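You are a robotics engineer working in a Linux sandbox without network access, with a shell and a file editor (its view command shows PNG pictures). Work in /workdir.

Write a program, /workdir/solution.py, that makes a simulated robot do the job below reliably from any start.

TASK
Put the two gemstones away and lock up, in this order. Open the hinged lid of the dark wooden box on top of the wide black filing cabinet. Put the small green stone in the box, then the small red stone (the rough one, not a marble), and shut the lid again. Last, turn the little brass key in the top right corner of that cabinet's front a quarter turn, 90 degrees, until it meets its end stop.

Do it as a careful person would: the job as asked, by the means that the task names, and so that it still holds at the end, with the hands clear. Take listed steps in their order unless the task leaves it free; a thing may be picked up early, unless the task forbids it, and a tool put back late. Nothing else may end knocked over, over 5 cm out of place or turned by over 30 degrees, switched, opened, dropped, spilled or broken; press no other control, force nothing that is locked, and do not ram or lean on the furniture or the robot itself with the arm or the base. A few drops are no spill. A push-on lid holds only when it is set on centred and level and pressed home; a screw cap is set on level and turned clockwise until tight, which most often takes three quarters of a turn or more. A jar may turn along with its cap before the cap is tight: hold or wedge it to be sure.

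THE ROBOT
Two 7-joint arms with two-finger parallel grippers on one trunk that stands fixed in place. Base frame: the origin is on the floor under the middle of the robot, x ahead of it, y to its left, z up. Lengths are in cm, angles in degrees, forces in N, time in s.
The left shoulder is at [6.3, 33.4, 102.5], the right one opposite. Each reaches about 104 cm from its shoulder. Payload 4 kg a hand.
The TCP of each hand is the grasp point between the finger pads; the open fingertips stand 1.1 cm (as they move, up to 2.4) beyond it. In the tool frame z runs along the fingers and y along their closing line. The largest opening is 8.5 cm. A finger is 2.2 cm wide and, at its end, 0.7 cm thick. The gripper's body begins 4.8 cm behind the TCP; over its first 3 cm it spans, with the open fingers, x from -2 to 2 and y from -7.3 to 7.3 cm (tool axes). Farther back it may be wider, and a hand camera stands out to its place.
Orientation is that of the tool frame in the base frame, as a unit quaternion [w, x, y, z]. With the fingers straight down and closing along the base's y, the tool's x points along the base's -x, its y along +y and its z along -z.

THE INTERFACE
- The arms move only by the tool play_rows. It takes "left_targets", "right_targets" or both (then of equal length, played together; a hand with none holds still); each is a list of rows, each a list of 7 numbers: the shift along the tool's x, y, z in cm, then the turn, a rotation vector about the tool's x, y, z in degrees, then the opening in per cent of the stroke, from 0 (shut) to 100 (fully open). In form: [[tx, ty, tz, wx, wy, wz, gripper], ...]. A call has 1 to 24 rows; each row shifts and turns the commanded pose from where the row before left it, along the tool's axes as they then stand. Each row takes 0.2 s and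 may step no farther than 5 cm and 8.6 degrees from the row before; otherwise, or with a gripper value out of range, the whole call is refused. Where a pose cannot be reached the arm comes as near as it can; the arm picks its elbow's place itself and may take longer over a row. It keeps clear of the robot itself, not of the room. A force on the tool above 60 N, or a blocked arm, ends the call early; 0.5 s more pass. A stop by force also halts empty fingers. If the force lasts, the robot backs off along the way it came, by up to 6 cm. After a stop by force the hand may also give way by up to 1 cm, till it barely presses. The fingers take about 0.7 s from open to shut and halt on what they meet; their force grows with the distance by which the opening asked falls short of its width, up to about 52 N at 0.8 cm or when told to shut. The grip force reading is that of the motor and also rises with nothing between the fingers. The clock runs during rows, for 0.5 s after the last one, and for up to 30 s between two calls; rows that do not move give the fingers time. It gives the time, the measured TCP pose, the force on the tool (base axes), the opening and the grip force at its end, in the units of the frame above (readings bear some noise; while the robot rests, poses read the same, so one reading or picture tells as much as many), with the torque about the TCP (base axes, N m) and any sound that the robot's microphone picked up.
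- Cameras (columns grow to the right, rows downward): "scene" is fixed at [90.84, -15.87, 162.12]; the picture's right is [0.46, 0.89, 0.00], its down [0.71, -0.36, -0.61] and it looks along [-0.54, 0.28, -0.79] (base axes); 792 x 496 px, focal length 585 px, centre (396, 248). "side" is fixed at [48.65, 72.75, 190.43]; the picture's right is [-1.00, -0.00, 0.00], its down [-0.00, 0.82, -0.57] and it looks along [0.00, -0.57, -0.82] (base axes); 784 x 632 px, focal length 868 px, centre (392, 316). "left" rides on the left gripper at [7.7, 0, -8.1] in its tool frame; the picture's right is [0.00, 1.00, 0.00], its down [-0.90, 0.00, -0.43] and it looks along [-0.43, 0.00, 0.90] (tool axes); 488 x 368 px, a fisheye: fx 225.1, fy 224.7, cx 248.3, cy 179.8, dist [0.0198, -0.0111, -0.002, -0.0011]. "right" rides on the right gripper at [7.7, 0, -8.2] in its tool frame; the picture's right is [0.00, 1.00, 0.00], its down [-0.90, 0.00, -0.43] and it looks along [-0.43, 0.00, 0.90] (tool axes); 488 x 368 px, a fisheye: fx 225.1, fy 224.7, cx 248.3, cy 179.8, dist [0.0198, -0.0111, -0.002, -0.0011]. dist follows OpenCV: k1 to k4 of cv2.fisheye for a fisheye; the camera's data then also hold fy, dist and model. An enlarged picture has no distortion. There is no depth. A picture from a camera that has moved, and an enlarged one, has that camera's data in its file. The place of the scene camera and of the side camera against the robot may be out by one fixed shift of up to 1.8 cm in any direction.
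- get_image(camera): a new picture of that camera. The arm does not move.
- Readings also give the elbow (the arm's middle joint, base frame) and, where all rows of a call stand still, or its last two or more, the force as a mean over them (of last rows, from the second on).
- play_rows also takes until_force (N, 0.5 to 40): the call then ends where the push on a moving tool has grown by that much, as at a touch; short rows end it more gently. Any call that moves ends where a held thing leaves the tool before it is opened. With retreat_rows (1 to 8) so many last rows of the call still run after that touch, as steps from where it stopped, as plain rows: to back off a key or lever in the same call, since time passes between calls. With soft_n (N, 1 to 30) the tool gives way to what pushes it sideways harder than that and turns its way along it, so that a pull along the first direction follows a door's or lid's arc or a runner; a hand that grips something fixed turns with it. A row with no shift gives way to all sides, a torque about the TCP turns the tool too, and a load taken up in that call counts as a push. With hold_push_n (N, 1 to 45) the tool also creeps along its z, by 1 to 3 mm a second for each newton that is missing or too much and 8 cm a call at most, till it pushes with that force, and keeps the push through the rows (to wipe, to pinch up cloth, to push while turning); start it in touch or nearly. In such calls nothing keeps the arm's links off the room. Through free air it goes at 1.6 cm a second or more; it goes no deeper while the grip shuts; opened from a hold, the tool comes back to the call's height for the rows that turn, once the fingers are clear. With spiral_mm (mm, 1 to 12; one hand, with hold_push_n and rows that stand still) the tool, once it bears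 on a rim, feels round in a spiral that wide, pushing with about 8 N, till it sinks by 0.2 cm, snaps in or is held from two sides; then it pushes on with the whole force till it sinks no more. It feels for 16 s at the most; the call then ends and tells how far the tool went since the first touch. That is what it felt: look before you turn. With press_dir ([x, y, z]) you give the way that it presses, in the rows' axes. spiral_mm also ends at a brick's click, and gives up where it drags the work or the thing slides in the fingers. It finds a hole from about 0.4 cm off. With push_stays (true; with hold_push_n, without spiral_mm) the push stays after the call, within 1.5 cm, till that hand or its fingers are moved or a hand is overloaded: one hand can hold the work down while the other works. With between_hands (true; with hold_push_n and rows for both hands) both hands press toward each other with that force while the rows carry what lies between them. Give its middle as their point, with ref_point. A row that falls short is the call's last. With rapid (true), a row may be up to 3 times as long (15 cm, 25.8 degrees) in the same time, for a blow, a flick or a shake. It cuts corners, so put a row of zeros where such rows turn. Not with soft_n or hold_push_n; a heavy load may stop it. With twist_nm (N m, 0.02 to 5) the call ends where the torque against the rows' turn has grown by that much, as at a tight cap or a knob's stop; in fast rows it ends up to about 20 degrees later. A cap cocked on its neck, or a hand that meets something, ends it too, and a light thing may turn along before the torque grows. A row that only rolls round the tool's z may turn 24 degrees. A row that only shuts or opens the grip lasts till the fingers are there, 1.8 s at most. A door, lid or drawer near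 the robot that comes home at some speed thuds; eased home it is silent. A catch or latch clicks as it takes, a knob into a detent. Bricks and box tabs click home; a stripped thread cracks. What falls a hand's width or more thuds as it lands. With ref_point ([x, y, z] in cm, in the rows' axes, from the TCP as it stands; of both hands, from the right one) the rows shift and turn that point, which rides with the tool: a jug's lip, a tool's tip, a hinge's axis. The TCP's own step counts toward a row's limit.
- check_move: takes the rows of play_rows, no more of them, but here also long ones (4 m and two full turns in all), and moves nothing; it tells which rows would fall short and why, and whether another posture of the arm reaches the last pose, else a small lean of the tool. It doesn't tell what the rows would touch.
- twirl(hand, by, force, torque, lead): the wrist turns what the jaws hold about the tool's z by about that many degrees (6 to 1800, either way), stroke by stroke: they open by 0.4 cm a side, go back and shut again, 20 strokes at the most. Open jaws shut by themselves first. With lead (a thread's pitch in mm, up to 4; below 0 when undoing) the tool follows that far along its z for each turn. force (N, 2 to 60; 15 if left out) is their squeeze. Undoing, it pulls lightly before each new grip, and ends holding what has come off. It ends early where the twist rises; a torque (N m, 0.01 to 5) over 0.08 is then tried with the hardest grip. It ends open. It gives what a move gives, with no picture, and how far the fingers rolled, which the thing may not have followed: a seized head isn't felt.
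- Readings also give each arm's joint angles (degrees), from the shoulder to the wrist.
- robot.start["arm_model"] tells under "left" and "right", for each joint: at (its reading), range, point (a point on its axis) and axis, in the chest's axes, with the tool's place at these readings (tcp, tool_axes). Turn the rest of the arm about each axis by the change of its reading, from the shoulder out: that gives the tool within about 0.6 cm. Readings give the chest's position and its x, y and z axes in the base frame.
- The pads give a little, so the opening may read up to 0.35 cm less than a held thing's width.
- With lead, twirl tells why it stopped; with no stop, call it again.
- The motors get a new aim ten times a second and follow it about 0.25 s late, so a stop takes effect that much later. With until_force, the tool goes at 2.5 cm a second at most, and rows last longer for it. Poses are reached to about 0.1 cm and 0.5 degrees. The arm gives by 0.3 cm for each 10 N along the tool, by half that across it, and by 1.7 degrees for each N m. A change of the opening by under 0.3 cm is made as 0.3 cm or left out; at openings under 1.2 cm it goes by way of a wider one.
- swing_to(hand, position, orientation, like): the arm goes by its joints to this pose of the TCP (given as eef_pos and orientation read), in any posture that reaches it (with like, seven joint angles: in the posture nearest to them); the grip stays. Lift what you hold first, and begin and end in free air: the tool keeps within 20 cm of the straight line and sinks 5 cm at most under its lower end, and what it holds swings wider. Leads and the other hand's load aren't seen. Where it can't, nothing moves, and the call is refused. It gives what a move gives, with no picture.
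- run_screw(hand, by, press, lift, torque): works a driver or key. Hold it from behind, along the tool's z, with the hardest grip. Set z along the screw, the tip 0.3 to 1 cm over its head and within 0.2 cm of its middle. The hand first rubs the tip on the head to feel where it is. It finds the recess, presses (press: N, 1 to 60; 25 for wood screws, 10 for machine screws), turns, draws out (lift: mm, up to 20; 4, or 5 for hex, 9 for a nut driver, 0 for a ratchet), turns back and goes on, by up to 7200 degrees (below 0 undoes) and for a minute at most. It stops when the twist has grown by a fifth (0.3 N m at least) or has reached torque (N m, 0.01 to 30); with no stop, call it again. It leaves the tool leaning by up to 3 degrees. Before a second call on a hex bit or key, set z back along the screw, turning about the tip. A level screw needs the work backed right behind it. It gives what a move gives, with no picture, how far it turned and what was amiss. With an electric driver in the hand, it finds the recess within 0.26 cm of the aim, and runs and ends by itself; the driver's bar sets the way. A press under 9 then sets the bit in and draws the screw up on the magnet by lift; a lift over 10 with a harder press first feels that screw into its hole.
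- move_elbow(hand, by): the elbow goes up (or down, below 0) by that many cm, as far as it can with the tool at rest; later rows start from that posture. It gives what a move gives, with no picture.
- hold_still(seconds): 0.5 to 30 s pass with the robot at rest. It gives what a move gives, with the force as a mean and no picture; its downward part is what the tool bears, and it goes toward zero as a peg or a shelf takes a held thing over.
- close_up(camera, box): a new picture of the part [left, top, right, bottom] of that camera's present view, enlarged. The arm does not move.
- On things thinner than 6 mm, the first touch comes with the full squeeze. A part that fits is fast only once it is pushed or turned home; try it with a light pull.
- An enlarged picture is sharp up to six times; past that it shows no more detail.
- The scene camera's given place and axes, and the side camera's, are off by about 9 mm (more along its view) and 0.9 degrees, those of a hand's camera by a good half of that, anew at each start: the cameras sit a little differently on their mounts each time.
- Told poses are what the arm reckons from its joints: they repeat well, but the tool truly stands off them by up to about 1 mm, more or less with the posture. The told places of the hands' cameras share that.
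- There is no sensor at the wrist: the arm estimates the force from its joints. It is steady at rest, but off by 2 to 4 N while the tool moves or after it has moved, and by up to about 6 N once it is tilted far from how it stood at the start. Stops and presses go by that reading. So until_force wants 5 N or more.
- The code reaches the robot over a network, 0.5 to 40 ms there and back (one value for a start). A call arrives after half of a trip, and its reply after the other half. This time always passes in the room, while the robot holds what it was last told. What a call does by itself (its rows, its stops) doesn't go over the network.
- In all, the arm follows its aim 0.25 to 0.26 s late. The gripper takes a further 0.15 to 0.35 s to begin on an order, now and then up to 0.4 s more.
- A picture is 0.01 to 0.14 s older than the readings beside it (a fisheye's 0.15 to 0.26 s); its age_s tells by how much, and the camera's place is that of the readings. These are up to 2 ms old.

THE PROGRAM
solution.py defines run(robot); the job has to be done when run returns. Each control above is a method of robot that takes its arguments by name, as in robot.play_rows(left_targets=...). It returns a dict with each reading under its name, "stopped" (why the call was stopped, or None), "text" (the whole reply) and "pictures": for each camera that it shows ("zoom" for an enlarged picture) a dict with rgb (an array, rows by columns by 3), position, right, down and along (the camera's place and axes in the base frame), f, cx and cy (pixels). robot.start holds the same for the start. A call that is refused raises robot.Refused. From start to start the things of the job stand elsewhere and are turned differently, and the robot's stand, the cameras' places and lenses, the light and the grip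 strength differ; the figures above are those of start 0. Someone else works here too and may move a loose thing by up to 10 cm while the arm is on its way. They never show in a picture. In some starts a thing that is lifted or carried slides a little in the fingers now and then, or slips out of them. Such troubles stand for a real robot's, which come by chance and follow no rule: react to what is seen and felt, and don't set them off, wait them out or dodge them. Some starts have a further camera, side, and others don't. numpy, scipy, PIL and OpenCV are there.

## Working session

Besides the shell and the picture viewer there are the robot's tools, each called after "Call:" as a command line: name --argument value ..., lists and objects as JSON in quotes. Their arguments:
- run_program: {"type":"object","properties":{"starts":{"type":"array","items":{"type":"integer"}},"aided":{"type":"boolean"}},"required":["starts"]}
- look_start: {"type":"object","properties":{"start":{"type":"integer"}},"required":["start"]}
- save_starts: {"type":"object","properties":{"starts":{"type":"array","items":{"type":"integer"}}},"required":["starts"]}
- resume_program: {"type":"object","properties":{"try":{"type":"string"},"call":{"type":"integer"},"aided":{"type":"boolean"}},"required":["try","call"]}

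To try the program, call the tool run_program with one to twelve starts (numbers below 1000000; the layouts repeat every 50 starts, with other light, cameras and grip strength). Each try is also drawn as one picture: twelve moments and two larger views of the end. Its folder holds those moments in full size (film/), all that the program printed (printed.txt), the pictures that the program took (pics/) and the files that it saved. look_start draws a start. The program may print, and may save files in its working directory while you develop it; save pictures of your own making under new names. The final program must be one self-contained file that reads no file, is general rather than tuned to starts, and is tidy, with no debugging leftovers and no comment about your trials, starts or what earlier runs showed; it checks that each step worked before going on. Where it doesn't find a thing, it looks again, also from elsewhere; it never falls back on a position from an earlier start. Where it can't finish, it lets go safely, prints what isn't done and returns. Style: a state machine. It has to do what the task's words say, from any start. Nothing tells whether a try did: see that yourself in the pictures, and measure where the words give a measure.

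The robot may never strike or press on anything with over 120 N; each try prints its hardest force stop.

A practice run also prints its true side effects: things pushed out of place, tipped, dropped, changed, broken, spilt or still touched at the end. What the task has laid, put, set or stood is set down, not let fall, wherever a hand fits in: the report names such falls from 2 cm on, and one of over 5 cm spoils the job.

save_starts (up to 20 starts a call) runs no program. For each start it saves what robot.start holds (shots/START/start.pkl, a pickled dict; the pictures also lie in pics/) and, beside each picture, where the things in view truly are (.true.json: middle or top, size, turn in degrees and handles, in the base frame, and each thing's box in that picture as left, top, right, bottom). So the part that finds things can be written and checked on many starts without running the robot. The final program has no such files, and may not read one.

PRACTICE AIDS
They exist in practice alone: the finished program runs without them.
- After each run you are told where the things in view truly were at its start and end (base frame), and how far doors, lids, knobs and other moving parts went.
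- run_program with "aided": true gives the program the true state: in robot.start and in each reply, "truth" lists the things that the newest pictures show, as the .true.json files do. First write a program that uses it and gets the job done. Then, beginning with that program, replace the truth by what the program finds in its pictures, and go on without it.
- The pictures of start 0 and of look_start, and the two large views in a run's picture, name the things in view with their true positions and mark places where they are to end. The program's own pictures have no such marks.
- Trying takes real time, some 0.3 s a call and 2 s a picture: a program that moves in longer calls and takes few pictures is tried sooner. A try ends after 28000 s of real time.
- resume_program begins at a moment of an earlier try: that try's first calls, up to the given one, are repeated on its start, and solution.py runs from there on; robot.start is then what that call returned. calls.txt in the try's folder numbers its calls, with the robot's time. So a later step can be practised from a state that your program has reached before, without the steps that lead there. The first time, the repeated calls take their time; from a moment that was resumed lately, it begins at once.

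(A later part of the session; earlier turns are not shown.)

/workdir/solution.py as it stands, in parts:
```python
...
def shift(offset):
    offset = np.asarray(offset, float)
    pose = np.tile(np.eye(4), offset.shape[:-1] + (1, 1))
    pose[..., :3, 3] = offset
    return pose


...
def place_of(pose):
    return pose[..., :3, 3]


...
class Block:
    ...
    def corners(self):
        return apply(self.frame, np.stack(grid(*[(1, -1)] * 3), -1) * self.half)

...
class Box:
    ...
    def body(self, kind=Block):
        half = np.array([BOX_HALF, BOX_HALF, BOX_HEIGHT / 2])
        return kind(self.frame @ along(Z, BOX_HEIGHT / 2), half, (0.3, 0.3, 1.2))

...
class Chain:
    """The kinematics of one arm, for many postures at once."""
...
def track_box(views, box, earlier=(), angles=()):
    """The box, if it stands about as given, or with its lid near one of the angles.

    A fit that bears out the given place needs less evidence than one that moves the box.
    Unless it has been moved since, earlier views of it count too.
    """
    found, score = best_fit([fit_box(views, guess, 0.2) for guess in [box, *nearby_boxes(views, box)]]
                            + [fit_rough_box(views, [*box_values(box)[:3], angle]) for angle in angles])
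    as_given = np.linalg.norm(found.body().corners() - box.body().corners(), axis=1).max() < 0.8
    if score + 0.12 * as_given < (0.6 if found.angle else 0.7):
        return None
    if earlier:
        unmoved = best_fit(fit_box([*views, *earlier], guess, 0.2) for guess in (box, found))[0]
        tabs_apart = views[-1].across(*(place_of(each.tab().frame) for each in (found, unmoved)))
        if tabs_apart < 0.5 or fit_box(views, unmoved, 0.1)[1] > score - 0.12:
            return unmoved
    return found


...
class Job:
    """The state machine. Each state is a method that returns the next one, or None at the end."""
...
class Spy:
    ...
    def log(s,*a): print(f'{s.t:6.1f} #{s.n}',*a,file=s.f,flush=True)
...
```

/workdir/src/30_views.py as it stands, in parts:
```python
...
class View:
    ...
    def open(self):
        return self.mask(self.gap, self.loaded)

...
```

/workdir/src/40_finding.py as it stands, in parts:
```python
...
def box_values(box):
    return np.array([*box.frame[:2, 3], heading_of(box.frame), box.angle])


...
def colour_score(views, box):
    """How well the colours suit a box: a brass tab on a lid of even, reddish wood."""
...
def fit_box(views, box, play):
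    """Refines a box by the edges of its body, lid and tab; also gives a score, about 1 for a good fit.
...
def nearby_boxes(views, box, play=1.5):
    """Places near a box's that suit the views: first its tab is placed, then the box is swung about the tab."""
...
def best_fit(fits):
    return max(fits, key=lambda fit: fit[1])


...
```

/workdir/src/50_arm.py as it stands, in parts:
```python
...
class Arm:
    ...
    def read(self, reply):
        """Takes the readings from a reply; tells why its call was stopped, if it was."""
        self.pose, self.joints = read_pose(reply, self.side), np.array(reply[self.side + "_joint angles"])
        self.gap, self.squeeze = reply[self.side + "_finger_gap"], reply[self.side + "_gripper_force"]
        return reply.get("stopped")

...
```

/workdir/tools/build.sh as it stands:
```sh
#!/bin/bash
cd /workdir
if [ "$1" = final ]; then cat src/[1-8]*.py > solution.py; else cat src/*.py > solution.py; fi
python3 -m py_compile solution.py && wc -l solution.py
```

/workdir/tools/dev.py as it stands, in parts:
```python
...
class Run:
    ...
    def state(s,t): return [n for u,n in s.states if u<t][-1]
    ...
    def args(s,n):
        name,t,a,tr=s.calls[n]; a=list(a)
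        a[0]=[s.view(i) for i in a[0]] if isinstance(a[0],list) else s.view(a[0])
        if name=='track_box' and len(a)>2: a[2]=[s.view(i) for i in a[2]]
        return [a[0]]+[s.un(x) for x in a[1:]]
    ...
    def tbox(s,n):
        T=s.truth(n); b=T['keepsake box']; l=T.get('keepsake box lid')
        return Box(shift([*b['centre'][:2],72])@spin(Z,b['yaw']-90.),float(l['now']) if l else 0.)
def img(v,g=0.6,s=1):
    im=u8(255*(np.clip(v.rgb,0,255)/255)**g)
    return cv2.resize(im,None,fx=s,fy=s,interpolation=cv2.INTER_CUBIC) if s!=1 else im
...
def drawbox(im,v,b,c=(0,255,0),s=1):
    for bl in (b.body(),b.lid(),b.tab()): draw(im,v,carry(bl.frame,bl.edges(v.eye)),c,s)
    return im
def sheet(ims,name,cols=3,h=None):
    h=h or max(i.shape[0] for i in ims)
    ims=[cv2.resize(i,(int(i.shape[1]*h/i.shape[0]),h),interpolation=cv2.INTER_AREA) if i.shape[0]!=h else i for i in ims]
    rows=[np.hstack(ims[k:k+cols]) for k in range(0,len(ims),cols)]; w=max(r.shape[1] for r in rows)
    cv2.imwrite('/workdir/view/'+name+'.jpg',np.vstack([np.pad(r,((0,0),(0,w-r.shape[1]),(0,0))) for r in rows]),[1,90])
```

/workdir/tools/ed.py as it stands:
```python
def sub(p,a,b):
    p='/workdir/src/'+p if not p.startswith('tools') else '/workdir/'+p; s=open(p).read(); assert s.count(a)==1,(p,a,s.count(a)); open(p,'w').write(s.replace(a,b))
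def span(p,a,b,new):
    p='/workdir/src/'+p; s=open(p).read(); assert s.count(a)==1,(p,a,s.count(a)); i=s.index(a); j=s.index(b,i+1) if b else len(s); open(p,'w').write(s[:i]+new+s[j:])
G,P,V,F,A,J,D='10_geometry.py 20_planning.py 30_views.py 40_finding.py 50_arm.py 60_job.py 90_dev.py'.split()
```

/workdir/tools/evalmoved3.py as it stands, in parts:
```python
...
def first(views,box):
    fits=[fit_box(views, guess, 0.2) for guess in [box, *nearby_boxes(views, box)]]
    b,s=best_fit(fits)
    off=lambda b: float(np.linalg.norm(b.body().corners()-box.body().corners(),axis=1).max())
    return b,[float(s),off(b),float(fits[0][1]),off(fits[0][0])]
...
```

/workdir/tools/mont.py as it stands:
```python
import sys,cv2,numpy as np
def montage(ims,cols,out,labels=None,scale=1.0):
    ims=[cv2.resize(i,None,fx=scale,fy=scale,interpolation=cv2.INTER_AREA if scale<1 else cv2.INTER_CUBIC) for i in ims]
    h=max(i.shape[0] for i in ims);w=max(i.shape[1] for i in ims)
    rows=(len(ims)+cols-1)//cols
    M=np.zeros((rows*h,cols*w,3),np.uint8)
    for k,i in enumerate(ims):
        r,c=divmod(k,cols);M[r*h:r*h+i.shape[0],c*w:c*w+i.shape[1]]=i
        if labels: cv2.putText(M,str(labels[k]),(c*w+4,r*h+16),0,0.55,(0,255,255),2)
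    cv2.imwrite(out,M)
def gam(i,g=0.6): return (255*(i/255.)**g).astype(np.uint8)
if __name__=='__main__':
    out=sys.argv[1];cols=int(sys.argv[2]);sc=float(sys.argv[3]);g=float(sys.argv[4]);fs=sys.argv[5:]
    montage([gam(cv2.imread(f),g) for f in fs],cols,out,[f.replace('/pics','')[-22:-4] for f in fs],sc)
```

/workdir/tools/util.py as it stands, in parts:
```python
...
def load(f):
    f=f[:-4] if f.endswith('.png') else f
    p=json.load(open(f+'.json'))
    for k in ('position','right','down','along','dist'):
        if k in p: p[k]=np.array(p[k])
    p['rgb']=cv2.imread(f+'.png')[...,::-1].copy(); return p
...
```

```bash
cd /workdir && grep -n "" runs/033_start1019/log.txt | sed -n 108,215p | grep -v "plan_transit\|plan_look" | cut -c1-165; grep "track_box\|TROUBLE" runs/033_start1016/log.txt | cut -c1-170
```

```text
109: 140.9 #89   .swing r [ 69. -12. 110.] dq 1 
110: 143.1 #90   .swing r [ 53. -26. 117.] dq 3 
111: 145.3 #91   .swing r [ 34. -33. 112.] dq 0 
113: 147.5 #92   .swing l [ 37.  33. 108.] dq 1 
114: 149.5 #93   .swing l [ 45.  20. 109.] dq 1 
115: 151.9 #94   .swing l [ 68.  15. 102.] dq 0 
116: 154.2 #95   .swing l [84. 13. 80.] dq 1 
117: 155.4 #96   .rows l 1 g65 F [3.2, -2.4, -0.2] T [0.41, 0.23, 0.24] gap 5.52 0.0 
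118: 156.4 #98   find_stone  [20] [90.42 13.58 72.92] red true [91.9, 13.7, 72.9] 8.0 0.0s 
119: 158.0 #99   .rows l 5 g65 F [2.7, -2.2, -1.0] T [0.34, 0.1, 0.33] gap 5.52 0.1 
120: 159.9 #100   .rows l 7 g65 F [1.7, -2.7, -0.6] T [0.52, 0.06, 0.31] gap 5.52 0.1 
121: 161.0 #102   find_stone  [21] [92.17 13.58 72.92] red true [91.9, 13.7, 72.9] 8.0 0.0s 
122: 162.2 #103   .rows l 1 g48 F [1.9, -2.3, -0.3] T [0.49, 0.15, 0.33] gap 4.11 0.0 
123: 163.5 #104   .rows l 1 g0 F [2.1, -2.2, -0.4] T [0.46, 0.13, 0.31] gap 3.12 52.3 
124: 165.5 #105   .rows l 6 g0 F [1.8, -2.9, -1.3] T [0.4, 0.23, 0.18] gap 3.12 52.9 
125: 165.5 #105 STOW_STONE
126: 165.5 #105   plan_stow l  Plan c1.0 gap3.1 0.03697241420189653 q[ 27.  56. -12.  46.  -4.  67.  49.] red 0.7s 
128: 171.7 #106   .swing l [76. 18. 79.] dq 0 
129: 173.0 #107   .swing l [72.  9. 79.] dq 0 
130: 175.5 #108   .swing l [68. -5. 89.] dq 2 
131: 176.5 #109   .swing l [ 63. -10.  90.] dq 2 
132: 177.6 #112   track_box  [22] Box true[ 64.  -11.5 -28.1  98.2] err[-0.1 -0.  -0.3  0.8] tab[ 0.   -0.02  0.26] 1.9s score [0.69 0.85]
133: 181.1 #113   .rows l 5 g0 F [1.5, 0.2, 0.0] T [-0.19, 0.32, -0.16] gap 3.04 52.6 
134: 185.0 #114   .rows l 16 g0 F [1.4, 0.1, 0.8] T [0.06, 0.3, -0.01] gap 3.04 52.5 stopped in row 16 (left hand): the force on the tool changed by as much as was a
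135: 186.1 #115   .rows l 1 g46 F [1.2, -0.1, 0.6] T [-0.05, 0.26, -0.09] gap 3.96 0.0 
136: 188.1 #116   .rows l 7 g46 F [2.0, -0.9, 0.5] T [0.01, 0.32, -0.15] gap 3.96 0.1 
137: 188.1 #116 INSPECT
140: 189.7 #117   .swing l [ 65.  -5. 105.] dq 2 
141: 191.0 #118   .rows l 1 g100 F [2.9, -1.0, -1.4] T [0.04, 0.37, -0.26] gap 8.51 0.1 
142: 192.0 #121   track_box  [23] Box true[ 64.  -11.5 -28.1  98.2] err[-0.1 -0.1 -0.5 -0.3] tab[ 0.   -0.09 -0.05] 1.5s score [0.85]
143: 192.0 #121   find_stowed  [24] [ 67.03 -11.32  73.67] green true [66.9, -11.2, 73.8] 11.0 0.0s 
144: 192.0 #121   find_stowed  [25] [ 65.   -17.15  73.67] red true [65.0, -16.8, 73.8] 120.0 0.0s 
145: 192.0 #121 SHUT_LID
146: 192.0 #121   plan_lid r  Plan c1.1 gap4.2 (Pinch(roll=180.0, lean=0, pitches=((12.0), (0.0)), pivot=(14.76, 0.0, 0.41), bite=(0.55, 0.8)), 0) q[ 82.  47.  14. 1
148: 196.6 #122   .swing l [ 53.  16. 115.] dq 0 
149: 198.9 #123   .swing l [ 34.  33. 112.] dq 0 
151: 201.6 #124   .swing r [ 43. -28. 104.] dq 1 
152: 204.0 #125   .swing r [ 47.  -2. 103.] dq 1 
153: 205.4 #126   .rows r 1 g49 F [-0.7, 4.6, -0.2] T [0.13, 0.22, -0.43] gap 4.25 0.0 
154: 206.4 #129   track_box  [26] Box true[ 64.  -11.5 -28.1  98.2] err[-0.1 -0.2 -0.7 -0.3] tab[ 0.   -0.1  -0.08] 1.3s score [0.92 0.89]
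155: 208.9 #130   .rows r 3 g49 F [-0.2, 4.3, 1.1] T [0.08, 0.43, -0.38] gap 4.25 0.1 
156: 209.9 #132   track_box  [27] Box true[ 64.  -11.5 -28.1  98.2] err[-0.1 -0.2 -0.7 -0.3] tab[-0.   -0.07 -0.1 ] 2.4s score [0.91 0.86]
157: 214.7 #134   .rows r 9 g49 F [-1.1, 3.9, 0.5] T [0.16, 0.29, -0.47] gap 4.25 0.1 
158: 216.1 #135   .rows r 1 g33 F [-0.6, 4.1, 0.6] T [0.25, 0.2, -0.46] gap 2.99 16.0 
159: 221.6 #136   .rows r 24 g33 F [-3.3, 0.9, -2.2] T [-0.2, -0.04, 0.16] gap 2.99 15.9 
160: 225.3 #137   .rows r 16 g33 F [1.6, -0.2, -0.7] T [-0.05, 0.24, 0.18] gap 2.99 15.6  heard: thud
161: 226.4 #138   .rows r 1 g49 F [1.0, -0.4, -0.6] T [0.04, 0.27, 0.19] gap 4.25 0.0 
162: 227.5 #139   .rows r 2 g49 F [-1.3, 0.5, 0.9] T [-0.12, -0.09, 0.05] gap 4.25 0.0 
163: 227.5 #139 INSPECT
166: 230.0 #140   .swing r [ 72. -30. 102.] dq 2 
167: 231.9 #141   .swing r [ 69. -26. 100.] dq 0 
168: 234.1 #142   .swing r [ 65. -18. 105.] dq 1 
169: 236.0 #143   .rows r 1 g100 F [-1.0, -0.7, 1.0] T [0.04, -0.21, -0.13] gap 8.51 0.0 
170: 237.0 #146   track_box  [28] Box true[ 64.  -11.7 -28.3   0. ] err[-0.1 -0.1 -0.3  0. ] tab[-0.   -0.14  0.  ] 0.9s score [0.93]
171: 237.0 #146 TURN_KEY
174: 240.8 #147   .swing r [ 60. -31.  77.] dq 0 
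175: 243.2 #148   .swing r [ 50. -32.  69.] dq 1 
178: 246.2 #151   .swing r [ 40. -19.  74.] dq 4 
179: 247.3 #153   find_key  [29] Key[ 53.69 -18.52  70.15] 1.1 err[ 0.19 -0.02  0.05] now -0.0 0.9s score [0.65 0.67]
180: 247.3 #153   plan_key r  Plan c3.9 gap2.5 ((60), (0.0), (0)) q[ 29.  40.   5. 133. -25. -22.  -2.] 0.2s 
182: 250.9 #154   .swing r [ 33. -18.  64.] dq 10 
183: 254.3 #155   .swing r [ 38. -23.  64.] dq 0 
184: 256.9 #156   .swing r [ 49. -19.  77.] dq 0 
185: 258.4 #157   .rows r 1 g29 F [-0.8, 0.5, -0.2] T [-0.03, -0.08, -0.04] gap 2.49 0.0 
186: 259.5 #159   track_key  [30] Key[ 53.65 -18.53  70.16] 0.3 err[ 0.15 -0.03  0.06] now -0.0 0.7s score [0.7 0.7]
187: 260.9 #160   .rows r 1 g29 F [-2.1, 1.5, -1.8] T [-0.14, -0.2, -0.19] gap 2.49 0.1 
188: 262.6 #161   .rows r 6 g29 F [-0.5, 1.5, 0.4] T [-0.19, 0.27, -0.12] gap 2.49 0.1 
189: 264.0 #162   .rows r 1 g0 F [0.0, 1.5, 0.5] T [-0.27, 0.54, -0.02] gap 0.24 47.6 
190: 268.5 #163   .rows r 17 g0 F [0.1, -2.1, 1.8] T [-0.13, 0.2, 0.23] gap 0.24 47.8 
191: 269.5 #164   .rows r 2 g0 F [2.2, 0.0, 1.1] T [-0.02, 0.03, -0.2] gap 0.24 47.9 
192: 270.4 #165   .rows r 2 g0 F [3.7, -2.6, 1.2] T [-0.15, 0.08, 0.31] gap 0.24 48.1 
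193: 271.4 #166   .rows r 2 g0 F [2.6, -2.4, 0.1] T [0.04, -0.17, -0.47] gap 0.24 47.9 
194: 272.3 #167   .rows r 2 g0 F [1.9, -2.5, 0.6] T [-0.58, -0.22, -0.38] gap 0.24 48.4 
195: 273.2 #168   .rows r 2 g0 F [2.7, -3.8, 1.4] T [-0.89, -0.36, -0.04] gap 0.33 49.0 
196: 274.8 #169   .rows r 1 g29 F [1.5, 1.3, 1.9] T [0.09, 0.04, -0.01] gap 2.49 0.0 
197: 275.9 #170   .rows r 3 g29 F [2.2, 2.0, 2.2] T [-0.11, 0.22, 0.2] gap 2.49 0.1 
198: 275.9 #170 CHECK_KEY
201: 280.9 #173   .swing r [ 50. -32.  69.] dq 1 
202: 282.7 #174   .rows r 1 g100 F [0.4, -0.7, 0.7] T [0.0, 0.11, -0.01] gap 8.51 0.0 
205: 285.6 #177   .swing r [ 40. -19.  74.] dq 2 
206: 286.7 #179   find_key  [31] Key[ 53.62 -18.54  70.11] 89.7 err[ 0.12 -0.04  0.01] now 90.0 1.2s score [0.49 0.55]
207: 286.7 #179 FINISH
208: 286.7 #179 RECOVER
210: 291.3 #181   .swing r [ 34. -27.  71.] dq 0 
211: 293.4 #182   .swing r [ 37. -35.  80.] dq 0 
212: 295.7 #183   .swing r [ 40. -36.  97.] dq 3 
213: 297.9 #184   .swing r [ 34. -33. 112.] dq 0 
  58.3 #39   track_box  [7] Box true[ 66.4  -5.6 160.1   0. ] err[-0.1  0.3  0.1  0. ] tab[ 0.23 -0.19  0.  ] 0.7s score [1.07]
  69.6 #46   track_box  [8] None 0.9s score [0.64]
  69.6 #46 TROUBLE the box is not where it was
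  80.0 #53   track_box  [9] Box true[ 66.4  -5.6 160.1   0. ] err[-0.1  0.3  0.1  0. ] tab[ 0.22 -0.2   0.  ] 0.6s score [1.08]
  90.8 #59   track_box  [10] None 0.8s score [0.61]
  90.8 #59 TROUBLE the box is not where it was
 101.0 #66   track_box  [11] Box true[ 66.4  -5.6 160.1   0. ] err[-0.1  0.3  0.   0. ] tab[ 0.21 -0.22  0.  ] 0.6s score [1.08]
 111.3 #72   track_box  [12] Box true[ 66.4  -5.6 160.1   0. ] err[-0.2  0.1 -0.   0. ] tab[ 0.21 -0.    0.  ] 1.5s score [0.88 0.81]
 115.1 #75   track_box  [13] Box true[ 66.4  -5.6 160.1   0. ] err[-0.1 -0.3 -0.4  0. ] tab[-0.04  0.23  0.  ] 2.5s score [0.85 0.76]
 135.7 #86   track_box  [14] Box true[ 67.6  -6.5 159.8  93. ] err[-0.3  0.2 -0.2  1.1] tab[-0.03 -0.07 -0.04] 1.6s score [1.01]
 186.1 #115   track_box  [19] Box true[ 67.6  -6.5 159.8  93. ] err[-0.2  0.1 -0.1  0.8] tab[-0.02 -0.07  0.01] 2.1s score [0.72 0.87]
 201.8 #124   track_box  [20] Box true[ 67.6  -6.5 159.8  93. ] err[-0.2 -0.3  1.5 -0.2] tab[-0.    0.09 -0.14] 1.6s score [0.82]
 246.1 #152   track_box  [26] Box true[ 67.6  -6.5 159.8  93. ] err[-0.1  0.1 -0.4 -0.4] tab[-0.   -0.03 -0.19] 1.4s score [0.72 0.78]
 263.2 #161   track_box  [27] Box true[ 67.6  -6.5 159.8  93. ] err[-0.3  0.1  0.1  0.7] tab[-0.02 -0.01 -0.16] 1.5s score [0.92]
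 273.5 #166   track_box  [30] Box true[ 67.6  -6.5 159.8  93. ] err[-0.1  0.1  0.1 -0.6] tab[-0.   -0.03 -0.25] 1.6s score [0.97 0.91]
 278.1 #169   track_box  [31] Box true[ 67.6  -6.5 159.8  93. ] err[-0.1  0.1 -0.1 -0.4] tab[-0.   -0.01 -0.19] 2.9s score [0.96 0.89]
 306.8 #183   track_box  [32] Box true[ 67.7  -6.4 158.9   0. ] err[-0.1  0.3  0.1  0. ] tab[ 0.21 -0.19  0.  ] 1.2s score [1.07]
```

View /workdir/runs/033_start1019/film.png

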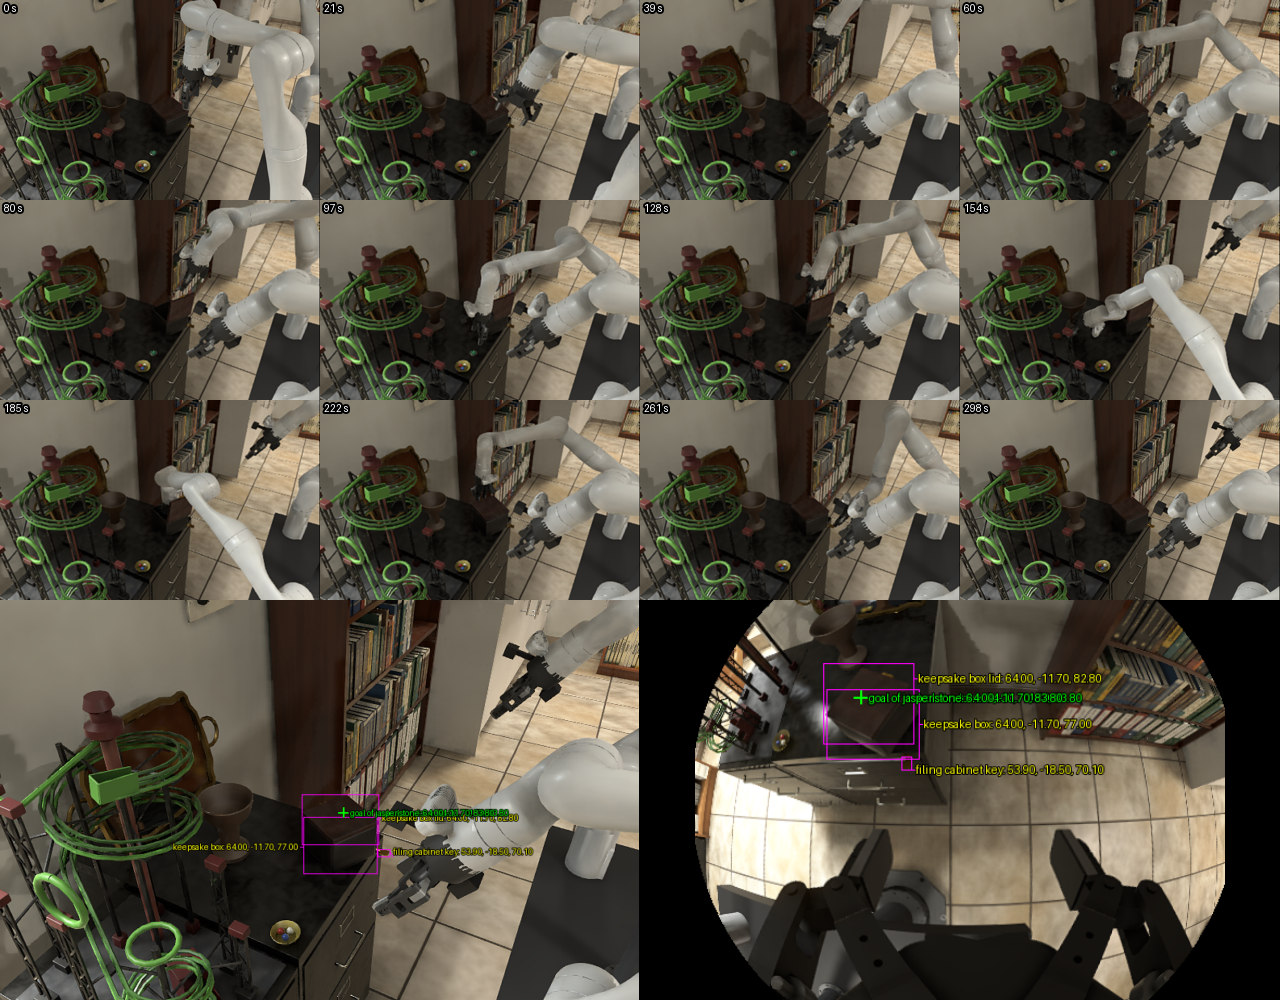

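```bash
cd /workdir && tail -8 runs/031_start1019/calls.txt; cat tools/exp_hem.py | head -30; cat > tools/exp_resume.py <<'EOF'

_init=Job.__init__
def _i(self,robot):
    SPY.log(list(robot.start), list(robot.start.get('pictures',{})))
    if 'left' not in robot.start.get('pictures',{}):
        robot.start=dict(robot.start); robot.start['pictures']={s:robot.get_image(camera=s)['pictures'][s] for s in ('left','right')}
    _init(self,robot); self.lid_swings=2; self.scene.stones[0].handled=True
Job.__init__=_i
_dec=Job.decide
def _d(self):
    if self.box_home is None: self.box_home=self.scene.box.frame
    return _dec(self)
_d.__name__='decide'; Job.decide=_d
EOF
tools/build.sh; cat tools/exp_resume.py >> solution.py
```

```text
147 273.2 s swing_to
148 275.4 s swing_to
149 276.4 s hold_still
150 276.4 s close_up
151 295.5 s hold_still
152 298.0 s swing_to
153 300.4 s swing_to
154 302.7 s swing_to

# ---- experiment: the red stone counts as unreachable after the green one is in, till the box has gone sideways
_pp=plan_pick; HOME=[]
def plan_pick(arm,scene,stone):
    if stone.name=='red' and scene.stones[0].stowed:
        if not HOME: HOME.append(place_of(scene.box.frame))
        if abs((place_of(scene.box.frame)-HOME[0])[1])<3.3: return None
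    return _pp(arm,scene,stone)
2317 solution.py
```

Call:
resume_program --try "031_start1019" --call 154 --aided true

```text
start 1019: the program ran to its end; ended at 629 s after 140 calls; force stops 0; side effects: none; picture: runs/034_start1019/film.png
truly, at the start (base frame, cm): keepsake box lid middle [64.1, -11.5, 82.8], turned to -0.0 degrees (shut 0.0, open 100.0); malachite stone middle [61.4, 10.5, 72.9], turned 42.0 degrees; keepsake box middle [64.1, -11.5, 77.0], turned 62.0 degrees; jasper stone middle [91.9, 13.7, 72.9], turned 8.0 degrees; filing cabinet key middle [53.9, -18.5, 70.1], turned to -0.0 degrees (shut 0.0, open 90.0); marble middle [60.9, 19.0, 73.2], turned 0.0 degrees; marble middle [60.9, 21.0, 73.2], turned 0.0 degrees; marble middle [62.7, 20.0, 73.2], turned 0.0 degrees; small dish middle [61.5, 20.0, 72.9], turned 0.0 degrees
truly, at the end (base frame, cm): keepsake box lid middle [56.4, -7.4, 89.0], turned to 98.5 degrees (shut 0.0, open 100.0); malachite stone middle [67.1, -10.7, 73.8], turned 10.0 degrees; keepsake box middle [64.1, -11.5, 77.0], turned 62.0 degrees; jasper stone middle [98.3, 13.4, 72.9], turned 10.0 degrees; filing cabinet key middle [53.9, -18.5, 70.1], turned to -0.0 degrees (shut 0.0, open 90.0)
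truly, parts that move: keepsake box lid turns from 0 (shut) to 100 (open) degrees: -0 at the start, -0 to 98.5 on the way, 98.5 at the end; filing cabinet key turns from 0 (shut) to 90 (open) degrees: -0 at the start, -0 to -0 on the way, -0 at the end; wide filing cabinet upper drawer slides from 0 (shut) to 496 (open) mm: 0 at the start, 0 to 0 on the way, 0 at the end; narrow filing cabinet top drawer slides from 0 (shut) to 368 (open) mm: 0 at the start, 0 to 0 on the way, 0 at the end
prepare: the right hand did not get there (None)
prepare: the right hand did not get there (None)
prepare: the left hand did not get there (None)
prepare: the left hand did not get there (None)
survey: the right hand did not get there (None)
survey: the right hand did not get there (None)
survey: the right hand did not get there (None)
survey: the right hand did not get there (None)
survey: the right hand did not get there (None)
finish: the right hand did not get there (None)
Not done: the green stone is not in the box; the red stone is not in the box; the key is not turned
```

```bash
cd /workdir && export OMP_NUM_THREADS=1 OPENBLAS_NUM_THREADS=1; cat > /tmp/t16.py <<'EOF'
exec(open('/workdir/tools/dev.py').read())
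ims=[]
for d,n in (('033_start1016',8),('022_start66',8)):
    R=Run(d); views,box,earlier,*_=R.args(n); tb=R.tbox(n)
    fits=[fit_box(views,g,0.2) for g in [box,*nearby_boxes(views,box)]]
    print(d,[(box_values(b)-box_values(tb),round(s,2),round(colour_score(views,b),2)) for b,s in fits], 'true',fit_box(views,tb,.1)[1])
    b=best_fit(fits)[0]
    for v in views:
        im=img(v,.5); ims.append(im.copy()); ims.append(drawbox(drawbox(im,v,tb),v,b,(0,0,255)))
sheet(ims,'a',4,368)
EOF
python3 /tmp/t16.py
```

```text
033_start1016 [(array([ 0.13, -0.46, -0.84,  0.  ]), np.float32(0.58), np.float32(0.15)), (array([ 0.31, -0.49, -0.49,  0.  ]), np.float32(0.59), np.float32(0.15)), (array([ 0.09, -0.46, -0.86,  0.  ]), np.float32(0.64), np.float32(0.15)), (array([0.2 , 1.43, 3.54, 0.  ]), np.float32(0.4), np.float32(0.16))] true 0.5357506
022_start66 [(array([0.19, 0.01, 0.48, 0.  ]), np.float32(0.66), np.float32(0.18)), (array([0.19, 0.01, 0.48, 0.  ]), np.float32(0.66), np.float32(0.18)), (array([0.8 , 0.96, 0.89, 0.  ]), np.float32(0.48), np.float32(0.16)), (array([ 1.26,  0.93, -1.2 ,  0.  ]), np.float32(0.43), np.float32(0.16))] true 0.748541
```

View /workdir/view/a.jpg

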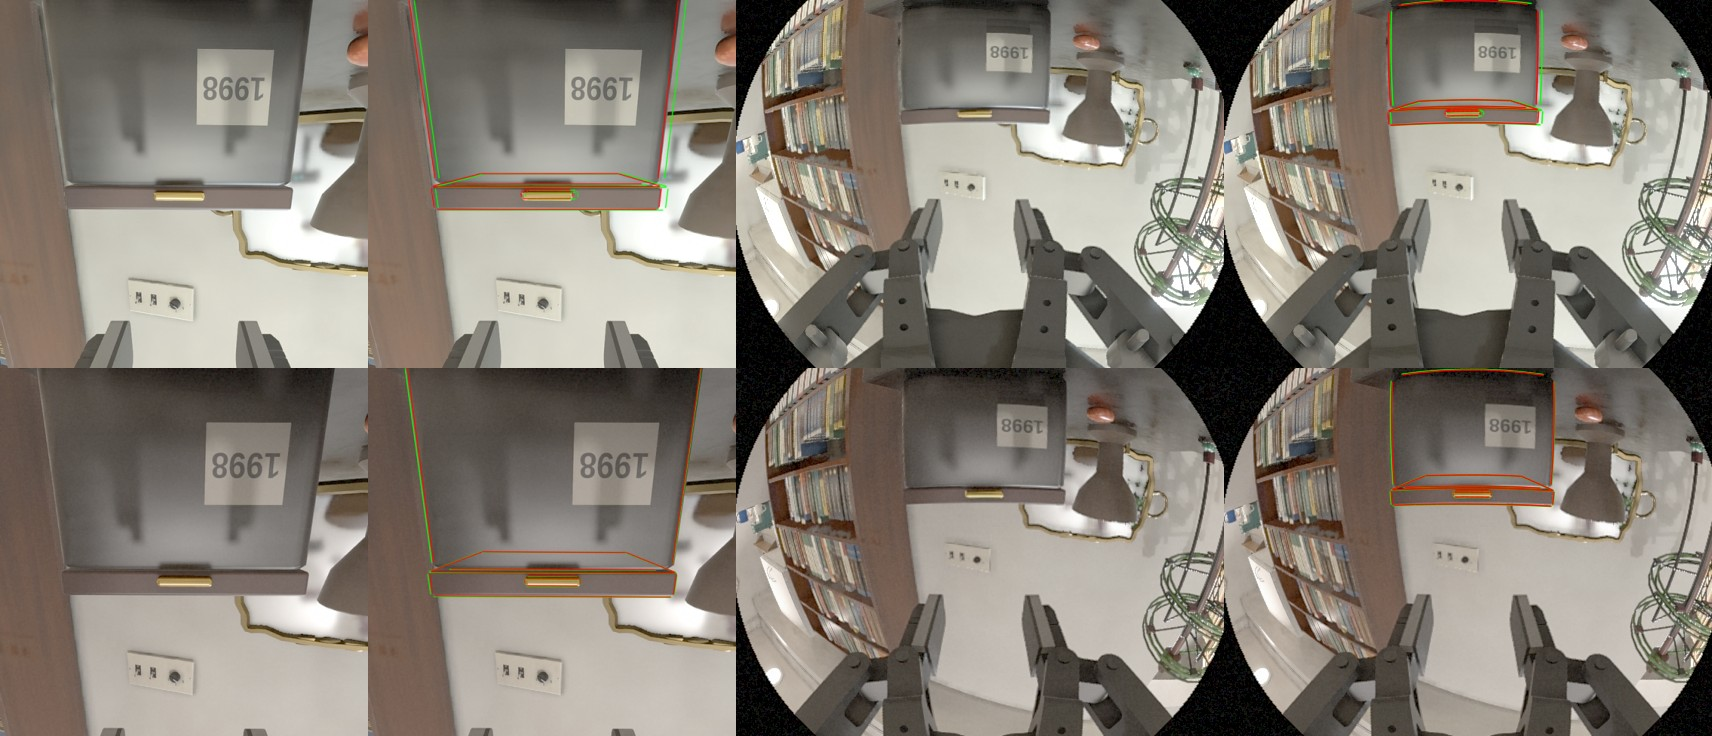

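```bash
cd /workdir && head -12 runs/034_start1019/log.txt | cut -c1-420; python3 - <<'EOF'
import pickle
s=pickle.load(open('/workdir/shots/19/start.pkl','rb')); m=s['arm_model']['right']; print({k:m[k] for k in ('at','tcp','tool_axes')}, s['right_joint angles'], s['right_eef_pos'], s['chest position'])
EOF
cat tools/evalmoved3.py; cat tools/evaltrack.py
```

```text
   0.0 #0 ['stopped', 'text', 'time_s', 'left_eef_pos', 'left_orientation', 'left_contact_force', 'left_wrist_torque', 'left_finger_gap', 'left_gripper_force', 'left_joint angles', 'left_elbow', 'right_eef_pos', 'right_orientation', 'right_contact_force', 'right_wrist_torque', 'right_finger_gap', 'right_gripper_force', 'right_joint angles', 'right_elbow', 'chest position', 'chest axes', 'truth', 'pictures', 'arm_mode
   0.0 #2 PREPARE
   0.0 #2   plan_transit r  3 0.1s 
 308.1 #3   .swing r [ 41. -27. 122.] dq 140 
 317.3 #4   .swing r [ 24. -25. 128.] dq 138 
 317.3 #5   REFUSED swing_to it found no way there; nothing moved
 317.3 #6   REFUSED swing_to it found no way there; nothing moved
 326.1 #7   .swing r [ 32. -28. 133.] dq 133 
 326.1 #8   REFUSED swing_to it found no way there; nothing moved
 328.2 #9   .rows r 6 g100 F [1.5, -1.2, 0.7] T [0.06, 0.17, 0.15] gap 8.51 0.0 
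 328.2 #10   REFUSED swing_to it found no way there; nothing moved
 328.2 #11   REFUSED swing_to it found no way there; nothing moved
{'at': [-38.1, 21.5, -80.73, 83.15, 21.23, 92.91, 139.19], 'tcp': [40.4, -21.99, 10.3], 'tool_axes': [[-1.0, 0.0006, -0.0011], [0.0006, 1.0, 0.0012], [0.0011, 0.0012, -1.0]]} [-38.1, 21.5, -80.7, 83.1, 21.2, 92.9, 139.2] [40.41, -22.0, 112.79] [-0.01, 0.0, 102.48]
exec(open('/workdir/tools/dev.py').read())
def first(views,box):
    fits=[fit_box(views, guess, 0.2) for guess in [box, *nearby_boxes(views, box)]]
    b,s=best_fit(fits)
    off=lambda b: float(np.linalg.norm(b.body().corners()-box.body().corners(),axis=1).max())
    return b,[float(s),off(b),float(fits[0][1]),off(fits[0][0])]
def test(d):
    R=Run(d); G,B=[],[]; rng=np.random.default_rng(sum(map(ord,d)))
    for n,c in enumerate(R.calls):
        if c[0]!='track_box' or not c[2][2] or not c[2][1][1]['angle'] or R.state(c[1])!='STOW_STONE': continue
        views,box=R.args(n)[:2]
        good,g=first(views,box); G.append(g)
        for k in range(4):
            t=rng.uniform(0,6.3); r=rng.uniform(2,10)
            b,x=first(views,Box(shift([r*np.cos(t),r*np.sin(t),0])@box.frame,box.angle))
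            if np.linalg.norm(place_of(b.frame)-place_of(good.frame))>0.8: B.append(x)
    return G,B
if __name__=='__main__':
    import multiprocessing as mp
    ds=[os.path.basename(os.path.dirname(p)) for r in sys.argv[1:] for p in sorted(glob.glob(f'/workdir/runs/{r}_start*/views.pkl'))]
    O=list(mp.Pool(2).imap(test,ds)); G=np.array([g for o in O for g in o[0]]); B=np.array([g for o in O for g in o[1]])
    np.savez('/tmp/moved.npz',G=G,B=B)
    print(len(G),'right: score, off, own score, own off\n',G[np.argsort(G[:,0])[:16]].T,'\nlargest off',G[np.argsort(-G[:,1])[:8]].T)
    print(len(B),'wrong\n',B[np.argsort(-B[:,0])[:20]].T)
    for lim in (0.4,0.5,0.6,0.8):
        print(lim,'wrong with off<lim, top scores',np.sort(B[B[:,1]<lim,0])[::-1][:8],'right share',np.mean(G[:,1]<lim))
exec(open('/workdir/tools/dev.py').read())
def test(d):
    R=Run(d); out=[]
    for n,c in enumerate(R.calls):
        if c[0]!='track_box': continue
        b=track_box(*R.args(n)); t=R.tbox(n)
        out.append((d,n,R.state(c[1]),99 if b is None else float(np.linalg.norm(place_of(b.frame)-place_of(t.frame))),0 if b is None else abs(b.angle-t.angle)))
    return out
if __name__=='__main__':
    import multiprocessing as mp
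    ds=[os.path.basename(os.path.dirname(p)) for r in sys.argv[1:] for p in sorted(glob.glob(f'/workdir/runs/{r}_start*/views.pkl'))]
    O=[o for x in mp.Pool(2).imap(test,ds) for o in x]; print(len(O),'fits')
    for o in sorted(O,key=lambda o:-o[3])[:5]+sorted(O,key=lambda o:-o[4])[:3]: print(o)
```

```bash
cd /workdir && cat >> tools/exp_resume.py <<'EOF'
_ci=Chain.__init__
def _c(self,start,side):
    _ci(self,start,side); m=start['arm_model'][side]; SPY.log(side,m['at'],start[side+'_joint angles'])
    self.tool=shift(np.add(m['tcp'],start['chest position'])); self.tool[:3,:3]=Rotation.from_matrix(np.transpose(m['tool_axes'])).as_matrix()
Chain.__init__=_c
EOF
tools/build.sh; cat tools/exp_resume.py >> solution.py
cat > tools/evalmoved4.py <<'EOF'
exec(open('/workdir/tools/evalmoved3.py').read().split("def test")[0])
def test(d):
    R=Run(d); G,B=[],[]; rng=np.random.default_rng(sum(map(ord,d)))
    for n,c in enumerate(R.calls):
        if c[0]!='track_box' or not c[2][2] or len(c[2][0])>2 or R.state(c[1]) not in('STOW_STONE','OPEN_LID','SHUT_LID'): continue
        views,box=R.args(n)[:2]
        good,g=first(views,box); G.append(g+[box.angle])
        for k in range(2 if box.angle else 4):
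            t=rng.uniform(0,6.3); r=rng.uniform(2,10)
            b,x=first(views,Box(shift([r*np.cos(t),r*np.sin(t),0])@box.frame,box.angle))
            if np.linalg.norm(place_of(b.frame)-place_of(good.frame))>0.8: B.append(x+[box.angle])
    return G,B
if __name__=='__main__':
    import multiprocessing as mp
    ds=[os.path.basename(os.path.dirname(p)) for r in sys.argv[1:] for p in sorted(glob.glob(f'/workdir/runs/{r}_start*/views.pkl'))]
    O=list(mp.Pool(2).imap(test,ds)); G=np.array([g for o in O for g in o[0]]); B=np.array([g for o in O for g in o[1]])
    np.savez('/tmp/moved4.npz',G=G,B=B)
EOF
export OMP_NUM_THREADS=1 OPENBLAS_NUM_THREADS=1; (python3 tools/evalmoved4.py 021 022 023 030 033 > /tmp/m4.txt 2>&1 &)
```

```text
2317 solution.py
```

Call:
resume_program --try "031_start1019" --call 154 --aided true

```text
start 1019: the program ran to its end; ended at 510 s after 131 calls; force stops 0; side effects: none; picture: runs/035_start1019/film.png
truly, at the start (base frame, cm): keepsake box lid middle [64.1, -11.5, 82.8], turned to -0.0 degrees (shut 0.0, open 100.0); malachite stone middle [61.4, 10.5, 72.9], turned 42.0 degrees; keepsake box middle [64.1, -11.5, 77.0], turned 62.0 degrees; jasper stone middle [91.9, 13.7, 72.9], turned 8.0 degrees; filing cabinet key middle [53.9, -18.5, 70.1], turned to -0.0 degrees (shut 0.0, open 90.0); marble middle [60.9, 19.0, 73.2], turned 0.0 degrees; marble middle [60.9, 21.0, 73.2], turned 0.0 degrees; marble middle [62.7, 20.0, 73.2], turned 0.0 degrees; small dish middle [61.5, 20.0, 72.9], turned 0.0 degrees
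truly, at the end (base frame, cm): keepsake box lid middle [64.0, -11.6, 82.8], turned to -0.0 degrees (shut 0.0, open 100.0); malachite stone middle [66.9, -10.8, 73.8], turned 8.0 degrees; keepsake box middle [64.0, -11.6, 77.0], turned 62.0 degrees; jasper stone middle [63.2, -13.0, 73.6], turned -53.0 degrees; filing cabinet key middle [53.9, -18.5, 70.1], turned to 90.0 degrees (shut 0.0, open 90.0)
truly, parts that move: keepsake box lid turns from 0 (shut) to 100 (open) degrees: -0 at the start, -0 to 98.5 on the way, -0 at the end; filing cabinet key turns from 0 (shut) to 90 (open) degrees: -0 at the start, -0 to 90 on the way, 90 at the end; wide filing cabinet upper drawer slides from 0 (shut) to 496 (open) mm: 0 at the start, 0 to 0 on the way, 0 at the end; narrow filing cabinet top drawer slides from 0 (shut) to 368 (open) mm: 0 at the start, 0 to 0 on the way, 0 at the end
Done.
```

```bash
cd /workdir; sed -n '/PICK_STONE/,/SHUT_LID/p' runs/035_start1019/log.txt | grep -v "plan_transit\|plan_look" | cut -c1-165; ls runs/035_start1019/film; sleep 400; cat /tmp/m4.txt; ls -la /tmp/moved4.npz
```

```text
 345.4 #33 PICK_STONE
 345.4 #33   plan_pick r  None red 0.0s 
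 345.4 #33   plan_pick l  None red 0.0s 
 345.4 #33   plan_pick r  None red 0.0s 
 345.4 #33   plan_pick l  Plan c10.7 gap5.5 6524 q[ 19.  70.   2.  76. -25. -32.  14.] red 0.1s 
 345.4 #33   plan_stow l  Plan c1.0 gap3.1 0.007185946037483348 q[ 36.  64.   4.  26.  -8.  86. -50.] red 0.7s 
 348.6 #34   .swing r [ 83.  -6. 112.] dq 0 
 351.1 #35   .swing r [ 60. -23. 119.] dq 1 
 353.4 #36   .swing r [ 34. -33. 112.] dq 0 
 355.7 #37   .swing l [34. 21. 96.] dq 2 
 357.8 #38   .swing l [47. 16. 88.] dq 0 
 359.7 #39   .swing l [72. 13. 84.] dq 0 
 361.7 #40   .swing l [89. 14. 78.] dq 0 
 363.0 #41   .rows l 1 g65 F [3.1, -2.2, -1.8] T [0.25, -0.21, 0.28] gap 5.52 0.0 
 364.0 #43   find_stone  [11] [97.89 13.11 72.92] red true [98.3, 13.4, 72.9] 10.0 0.0s 
 365.4 #44   .rows l 3 g65 F [3.5, -2.1, -1.2] T [0.23, 0.02, 0.03] gap 5.52 0.0 
 367.1 #45   .rows l 6 g65 F [3.4, -2.7, -1.0] T [0.36, 0.05, 0.16] gap 5.52 0.0 
 368.2 #47   find_stone  [12] [98.14 13.11 72.92] red true [98.3, 13.4, 72.9] 10.0 0.0s 
 369.4 #48   .rows l 1 g48 F [3.5, -2.8, -0.7] T [0.37, 0.11, 0.23] gap 4.11 0.1 
 370.5 #49   .rows l 1 g0 F [3.3, -2.9, -0.6] T [0.37, 0.12, 0.23] gap 3.04 52.5 
 372.3 #50   .rows l 6 g0 F [3.4, -2.5, -3.1] T [0.37, -0.19, 0.15] gap 3.04 53.1 
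 372.3 #50 STOW_STONE
 372.3 #50   plan_stow l  Plan c0.7 gap3.0 0.0008962275327453958 q[ 31.  57.   2.  44. -18.  70.  54.] red 0.6s 
 377.7 #51   .swing l [80. 14. 79.] dq 1 
 380.4 #52   .swing l [79.  9. 78.] dq 6 
 383.1 #53   .swing l [73.  5. 84.] dq 2 
 385.5 #54   .swing l [68. -5. 88.] dq 2 
 386.6 #55   .swing l [ 64. -10.  90.] dq 2 
 387.6 #58   track_box  [13] Box true[ 64.1 -11.5 -28.1  98.5] err[-0.2 -0.  -0.2  0.7] tab[ 0.02 -0.09  0.36] 1.7s score [0.75 0.85]
 390.9 #59   .rows l 5 g0 F [1.4, 0.0, -0.7] T [-0.1, 0.35, -0.19] gap 2.99 52.8 
 395.0 #60   .rows l 16 g0 F [0.3, -0.4, 0.6] T [0.05, 0.16, -0.14] gap 2.99 52.9 stopped in row 16 (left hand): the force on the tool changed by as much as was aske
 396.1 #61   .rows l 1 g46 F [0.2, -0.5, 0.4] T [0.14, 0.03, -0.11] gap 3.87 0.1 
 398.1 #62   .rows l 7 g46 F [1.5, -0.2, -1.3] T [0.02, 0.21, -0.25] gap 3.87 0.1 
 398.1 #62 INSPECT
 399.8 #63   .swing l [ 65.  -5. 105.] dq 0 
 401.2 #64   .rows l 1 g100 F [2.8, 0.5, -0.5] T [-0.03, 0.4, -0.35] gap 8.51 0.1 
 402.2 #67   track_box  [14] Box true[ 64.1 -11.5 -28.1  98.5] err[-0.2 -0.2 -0.7 -0.4] tab[ 0.02 -0.16 -0.01] 1.5s score [0.86]
 402.2 #67   find_stowed  [15] [ 67.05 -10.92  73.67] green true [67.1, -10.7, 73.8] 10.0 0.0s 
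 402.2 #67   find_stowed  [16] [ 63.39 -13.02  73.67] red true [63.4, -12.9, 73.6] -53.0 0.0s 
 402.2 #67 SHUT_LID
00_300s.png
01_316s.png
02_337s.png
03_356s.png
04_378s.png
05_398s.png
06_398s.png
07_419s.png
08_442s.png
09_465s.png
10_490s.png
11_510s.png
-rw-r--r-- 1 agent agent 21970 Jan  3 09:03 /tmp/moved4.npz
```

```bash
cd /workdir && python3 - <<'EOF'
import numpy as np
np.set_printoptions(precision=2,suppress=True,linewidth=200)
d=np.load('/tmp/moved4.npz'); G,B=d['G'],d['B']
for name,f,th in (('shut',lambda A:A[A[:,4]==0],.7),('open',lambda A:A[A[:,4]>0],.6)):
    g,b=f(G),f(B); print(name,len(g),len(b))
    print(' right lowest (score/off)\n',g[np.argsort(g[:,0])[:10],:2].T,'\n largest off\n',g[np.argsort(-g[:,1])[:8],:2].T)
    print(' wrong highest\n',b[np.argsort(-b[:,0])[:14],:2].T)
    for lim in (0,.8,1.0,1.2,1.4,1.8):
        print('  ',lim,'false rej',(g[:,0]+.12*(g[:,1]<lim)<th).sum(),'false acc',(b[:,0]+.12*(b[:,1]<lim)>=th).sum())
EOF
```

```text
shut 43 159
 right lowest (score/off)
 [[0.61 0.64 0.66 0.74 0.77 0.78 0.79 0.8  0.8  0.81]
 [0.85 0.93 0.23 0.22 0.06 0.19 3.44 0.34 1.89 0.13]] 
 largest off
 [[0.79 0.8  0.82 0.64 0.61 0.89 0.88 1.02]
 [3.44 1.89 1.22 0.93 0.85 0.84 0.67 0.58]]
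 wrong highest
 [[0.82 0.7  0.69 0.68 0.64 0.61 0.6  0.58 0.57 0.57 0.57 0.57 0.55 0.55]
 [1.54 1.71 2.04 2.09 1.88 2.71 1.81 1.98 2.79 3.48 2.11 2.85 2.96 1.86]]
   0 false rej 3 false acc 2
   0.8 false rej 2 false acc 2
   1.0 false rej 0 false acc 2
   1.2 false rej 0 false acc 2
   1.4 false rej 0 false acc 2
   1.8 false rej 0 false acc 2
open 120 215
 right lowest (score/off)
 [[0.61 0.63 0.63 0.65 0.66 0.66 0.67 0.67 0.67 0.68]
 [0.63 0.62 0.37 0.16 0.14 0.38 0.06 1.09 0.18 0.19]] 
 largest off
 [[0.92 0.82 0.87 0.84 0.87 0.67 0.87 0.72]
 [2.37 1.85 1.49 1.24 1.17 1.09 0.97 0.79]]
 wrong highest
 [[0.98 0.85 0.82 0.81 0.79 0.74 0.72 0.71 0.71 0.64 0.63 0.63 0.62 0.62]
 [3.05 3.52 2.25 5.45 1.4  3.54 2.74 1.86 0.67 1.5  1.91 0.85 3.67 2.21]]
   0 false rej 0 false acc 15
   0.8 false rej 0 false acc 17
   1.0 false rej 0 false acc 17
   1.2 false rej 0 false acc 18
   1.4 false rej 0 false acc 20
   1.8 false rej 0 false acc 27
```

```bash
cd /workdir && python3 - <<'EOF'
exec(open('/workdir/tools/ed.py').read())
sub(F,"box.body().corners(), axis=1).max() < 0.8","box.body().corners(), axis=1).max() < 1.2")
EOF
tools/build.sh final; diff solution.py tools/solution_031.py; awk 'length>120' solution.py | wc -l
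```

```text
2221 solution.py
676,683c676,679
< def plan_pick(arm, scene, stone, thorough=False):
<     """A way to a lying stone, by which the fingers take it across its narrow side if they can.
< 
<     A thorough search is finer, and also lays the hand nearly flat to reach in between things.
<     """
<     step, flattest = (5, 65) if thorough else (10, 50)
<     headings = stone.heading + np.arange(0, 360, step)
<     heading, tilt, spare, upward = grid(headings, np.arange(-50, flattest + 1, step), (2.2, 1.2), (0, 1))
---
> def plan_pick(arm, scene, stone):
>     """A way to a lying stone, by which the fingers take it across its narrow side if they can."""
>     headings = stone.heading + np.arange(0, 360, 10)
>     heading, tilt, spare, upward = grid(headings, np.arange(-50, 51, 10), (2.2, 1.2), (0, 1))
1377c1373
<     as_given = np.linalg.norm(found.body().corners() - box.body().corners(), axis=1).max() < 1.2
---
>     as_given = np.linalg.norm(found.body().corners() - box.body().corners(), axis=1).max() < 0.8
2094,2095c2090,2091
<         def planner(arm, thorough):
<             plan = plan_pick(arm, scene, stone, thorough)
---
>         def planner(arm):
>             plan = plan_pick(arm, scene, stone)
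2101,2105c2097,2098
<         for thorough in (False, True):
<             arm, plan = self.best_plan(functools.partial(planner, thorough=thorough), 6)
<             if plan:
<                 break
<         else:
---
>         arm, plan = self.best_plan(planner, 6)
>         if not plan:
0
```

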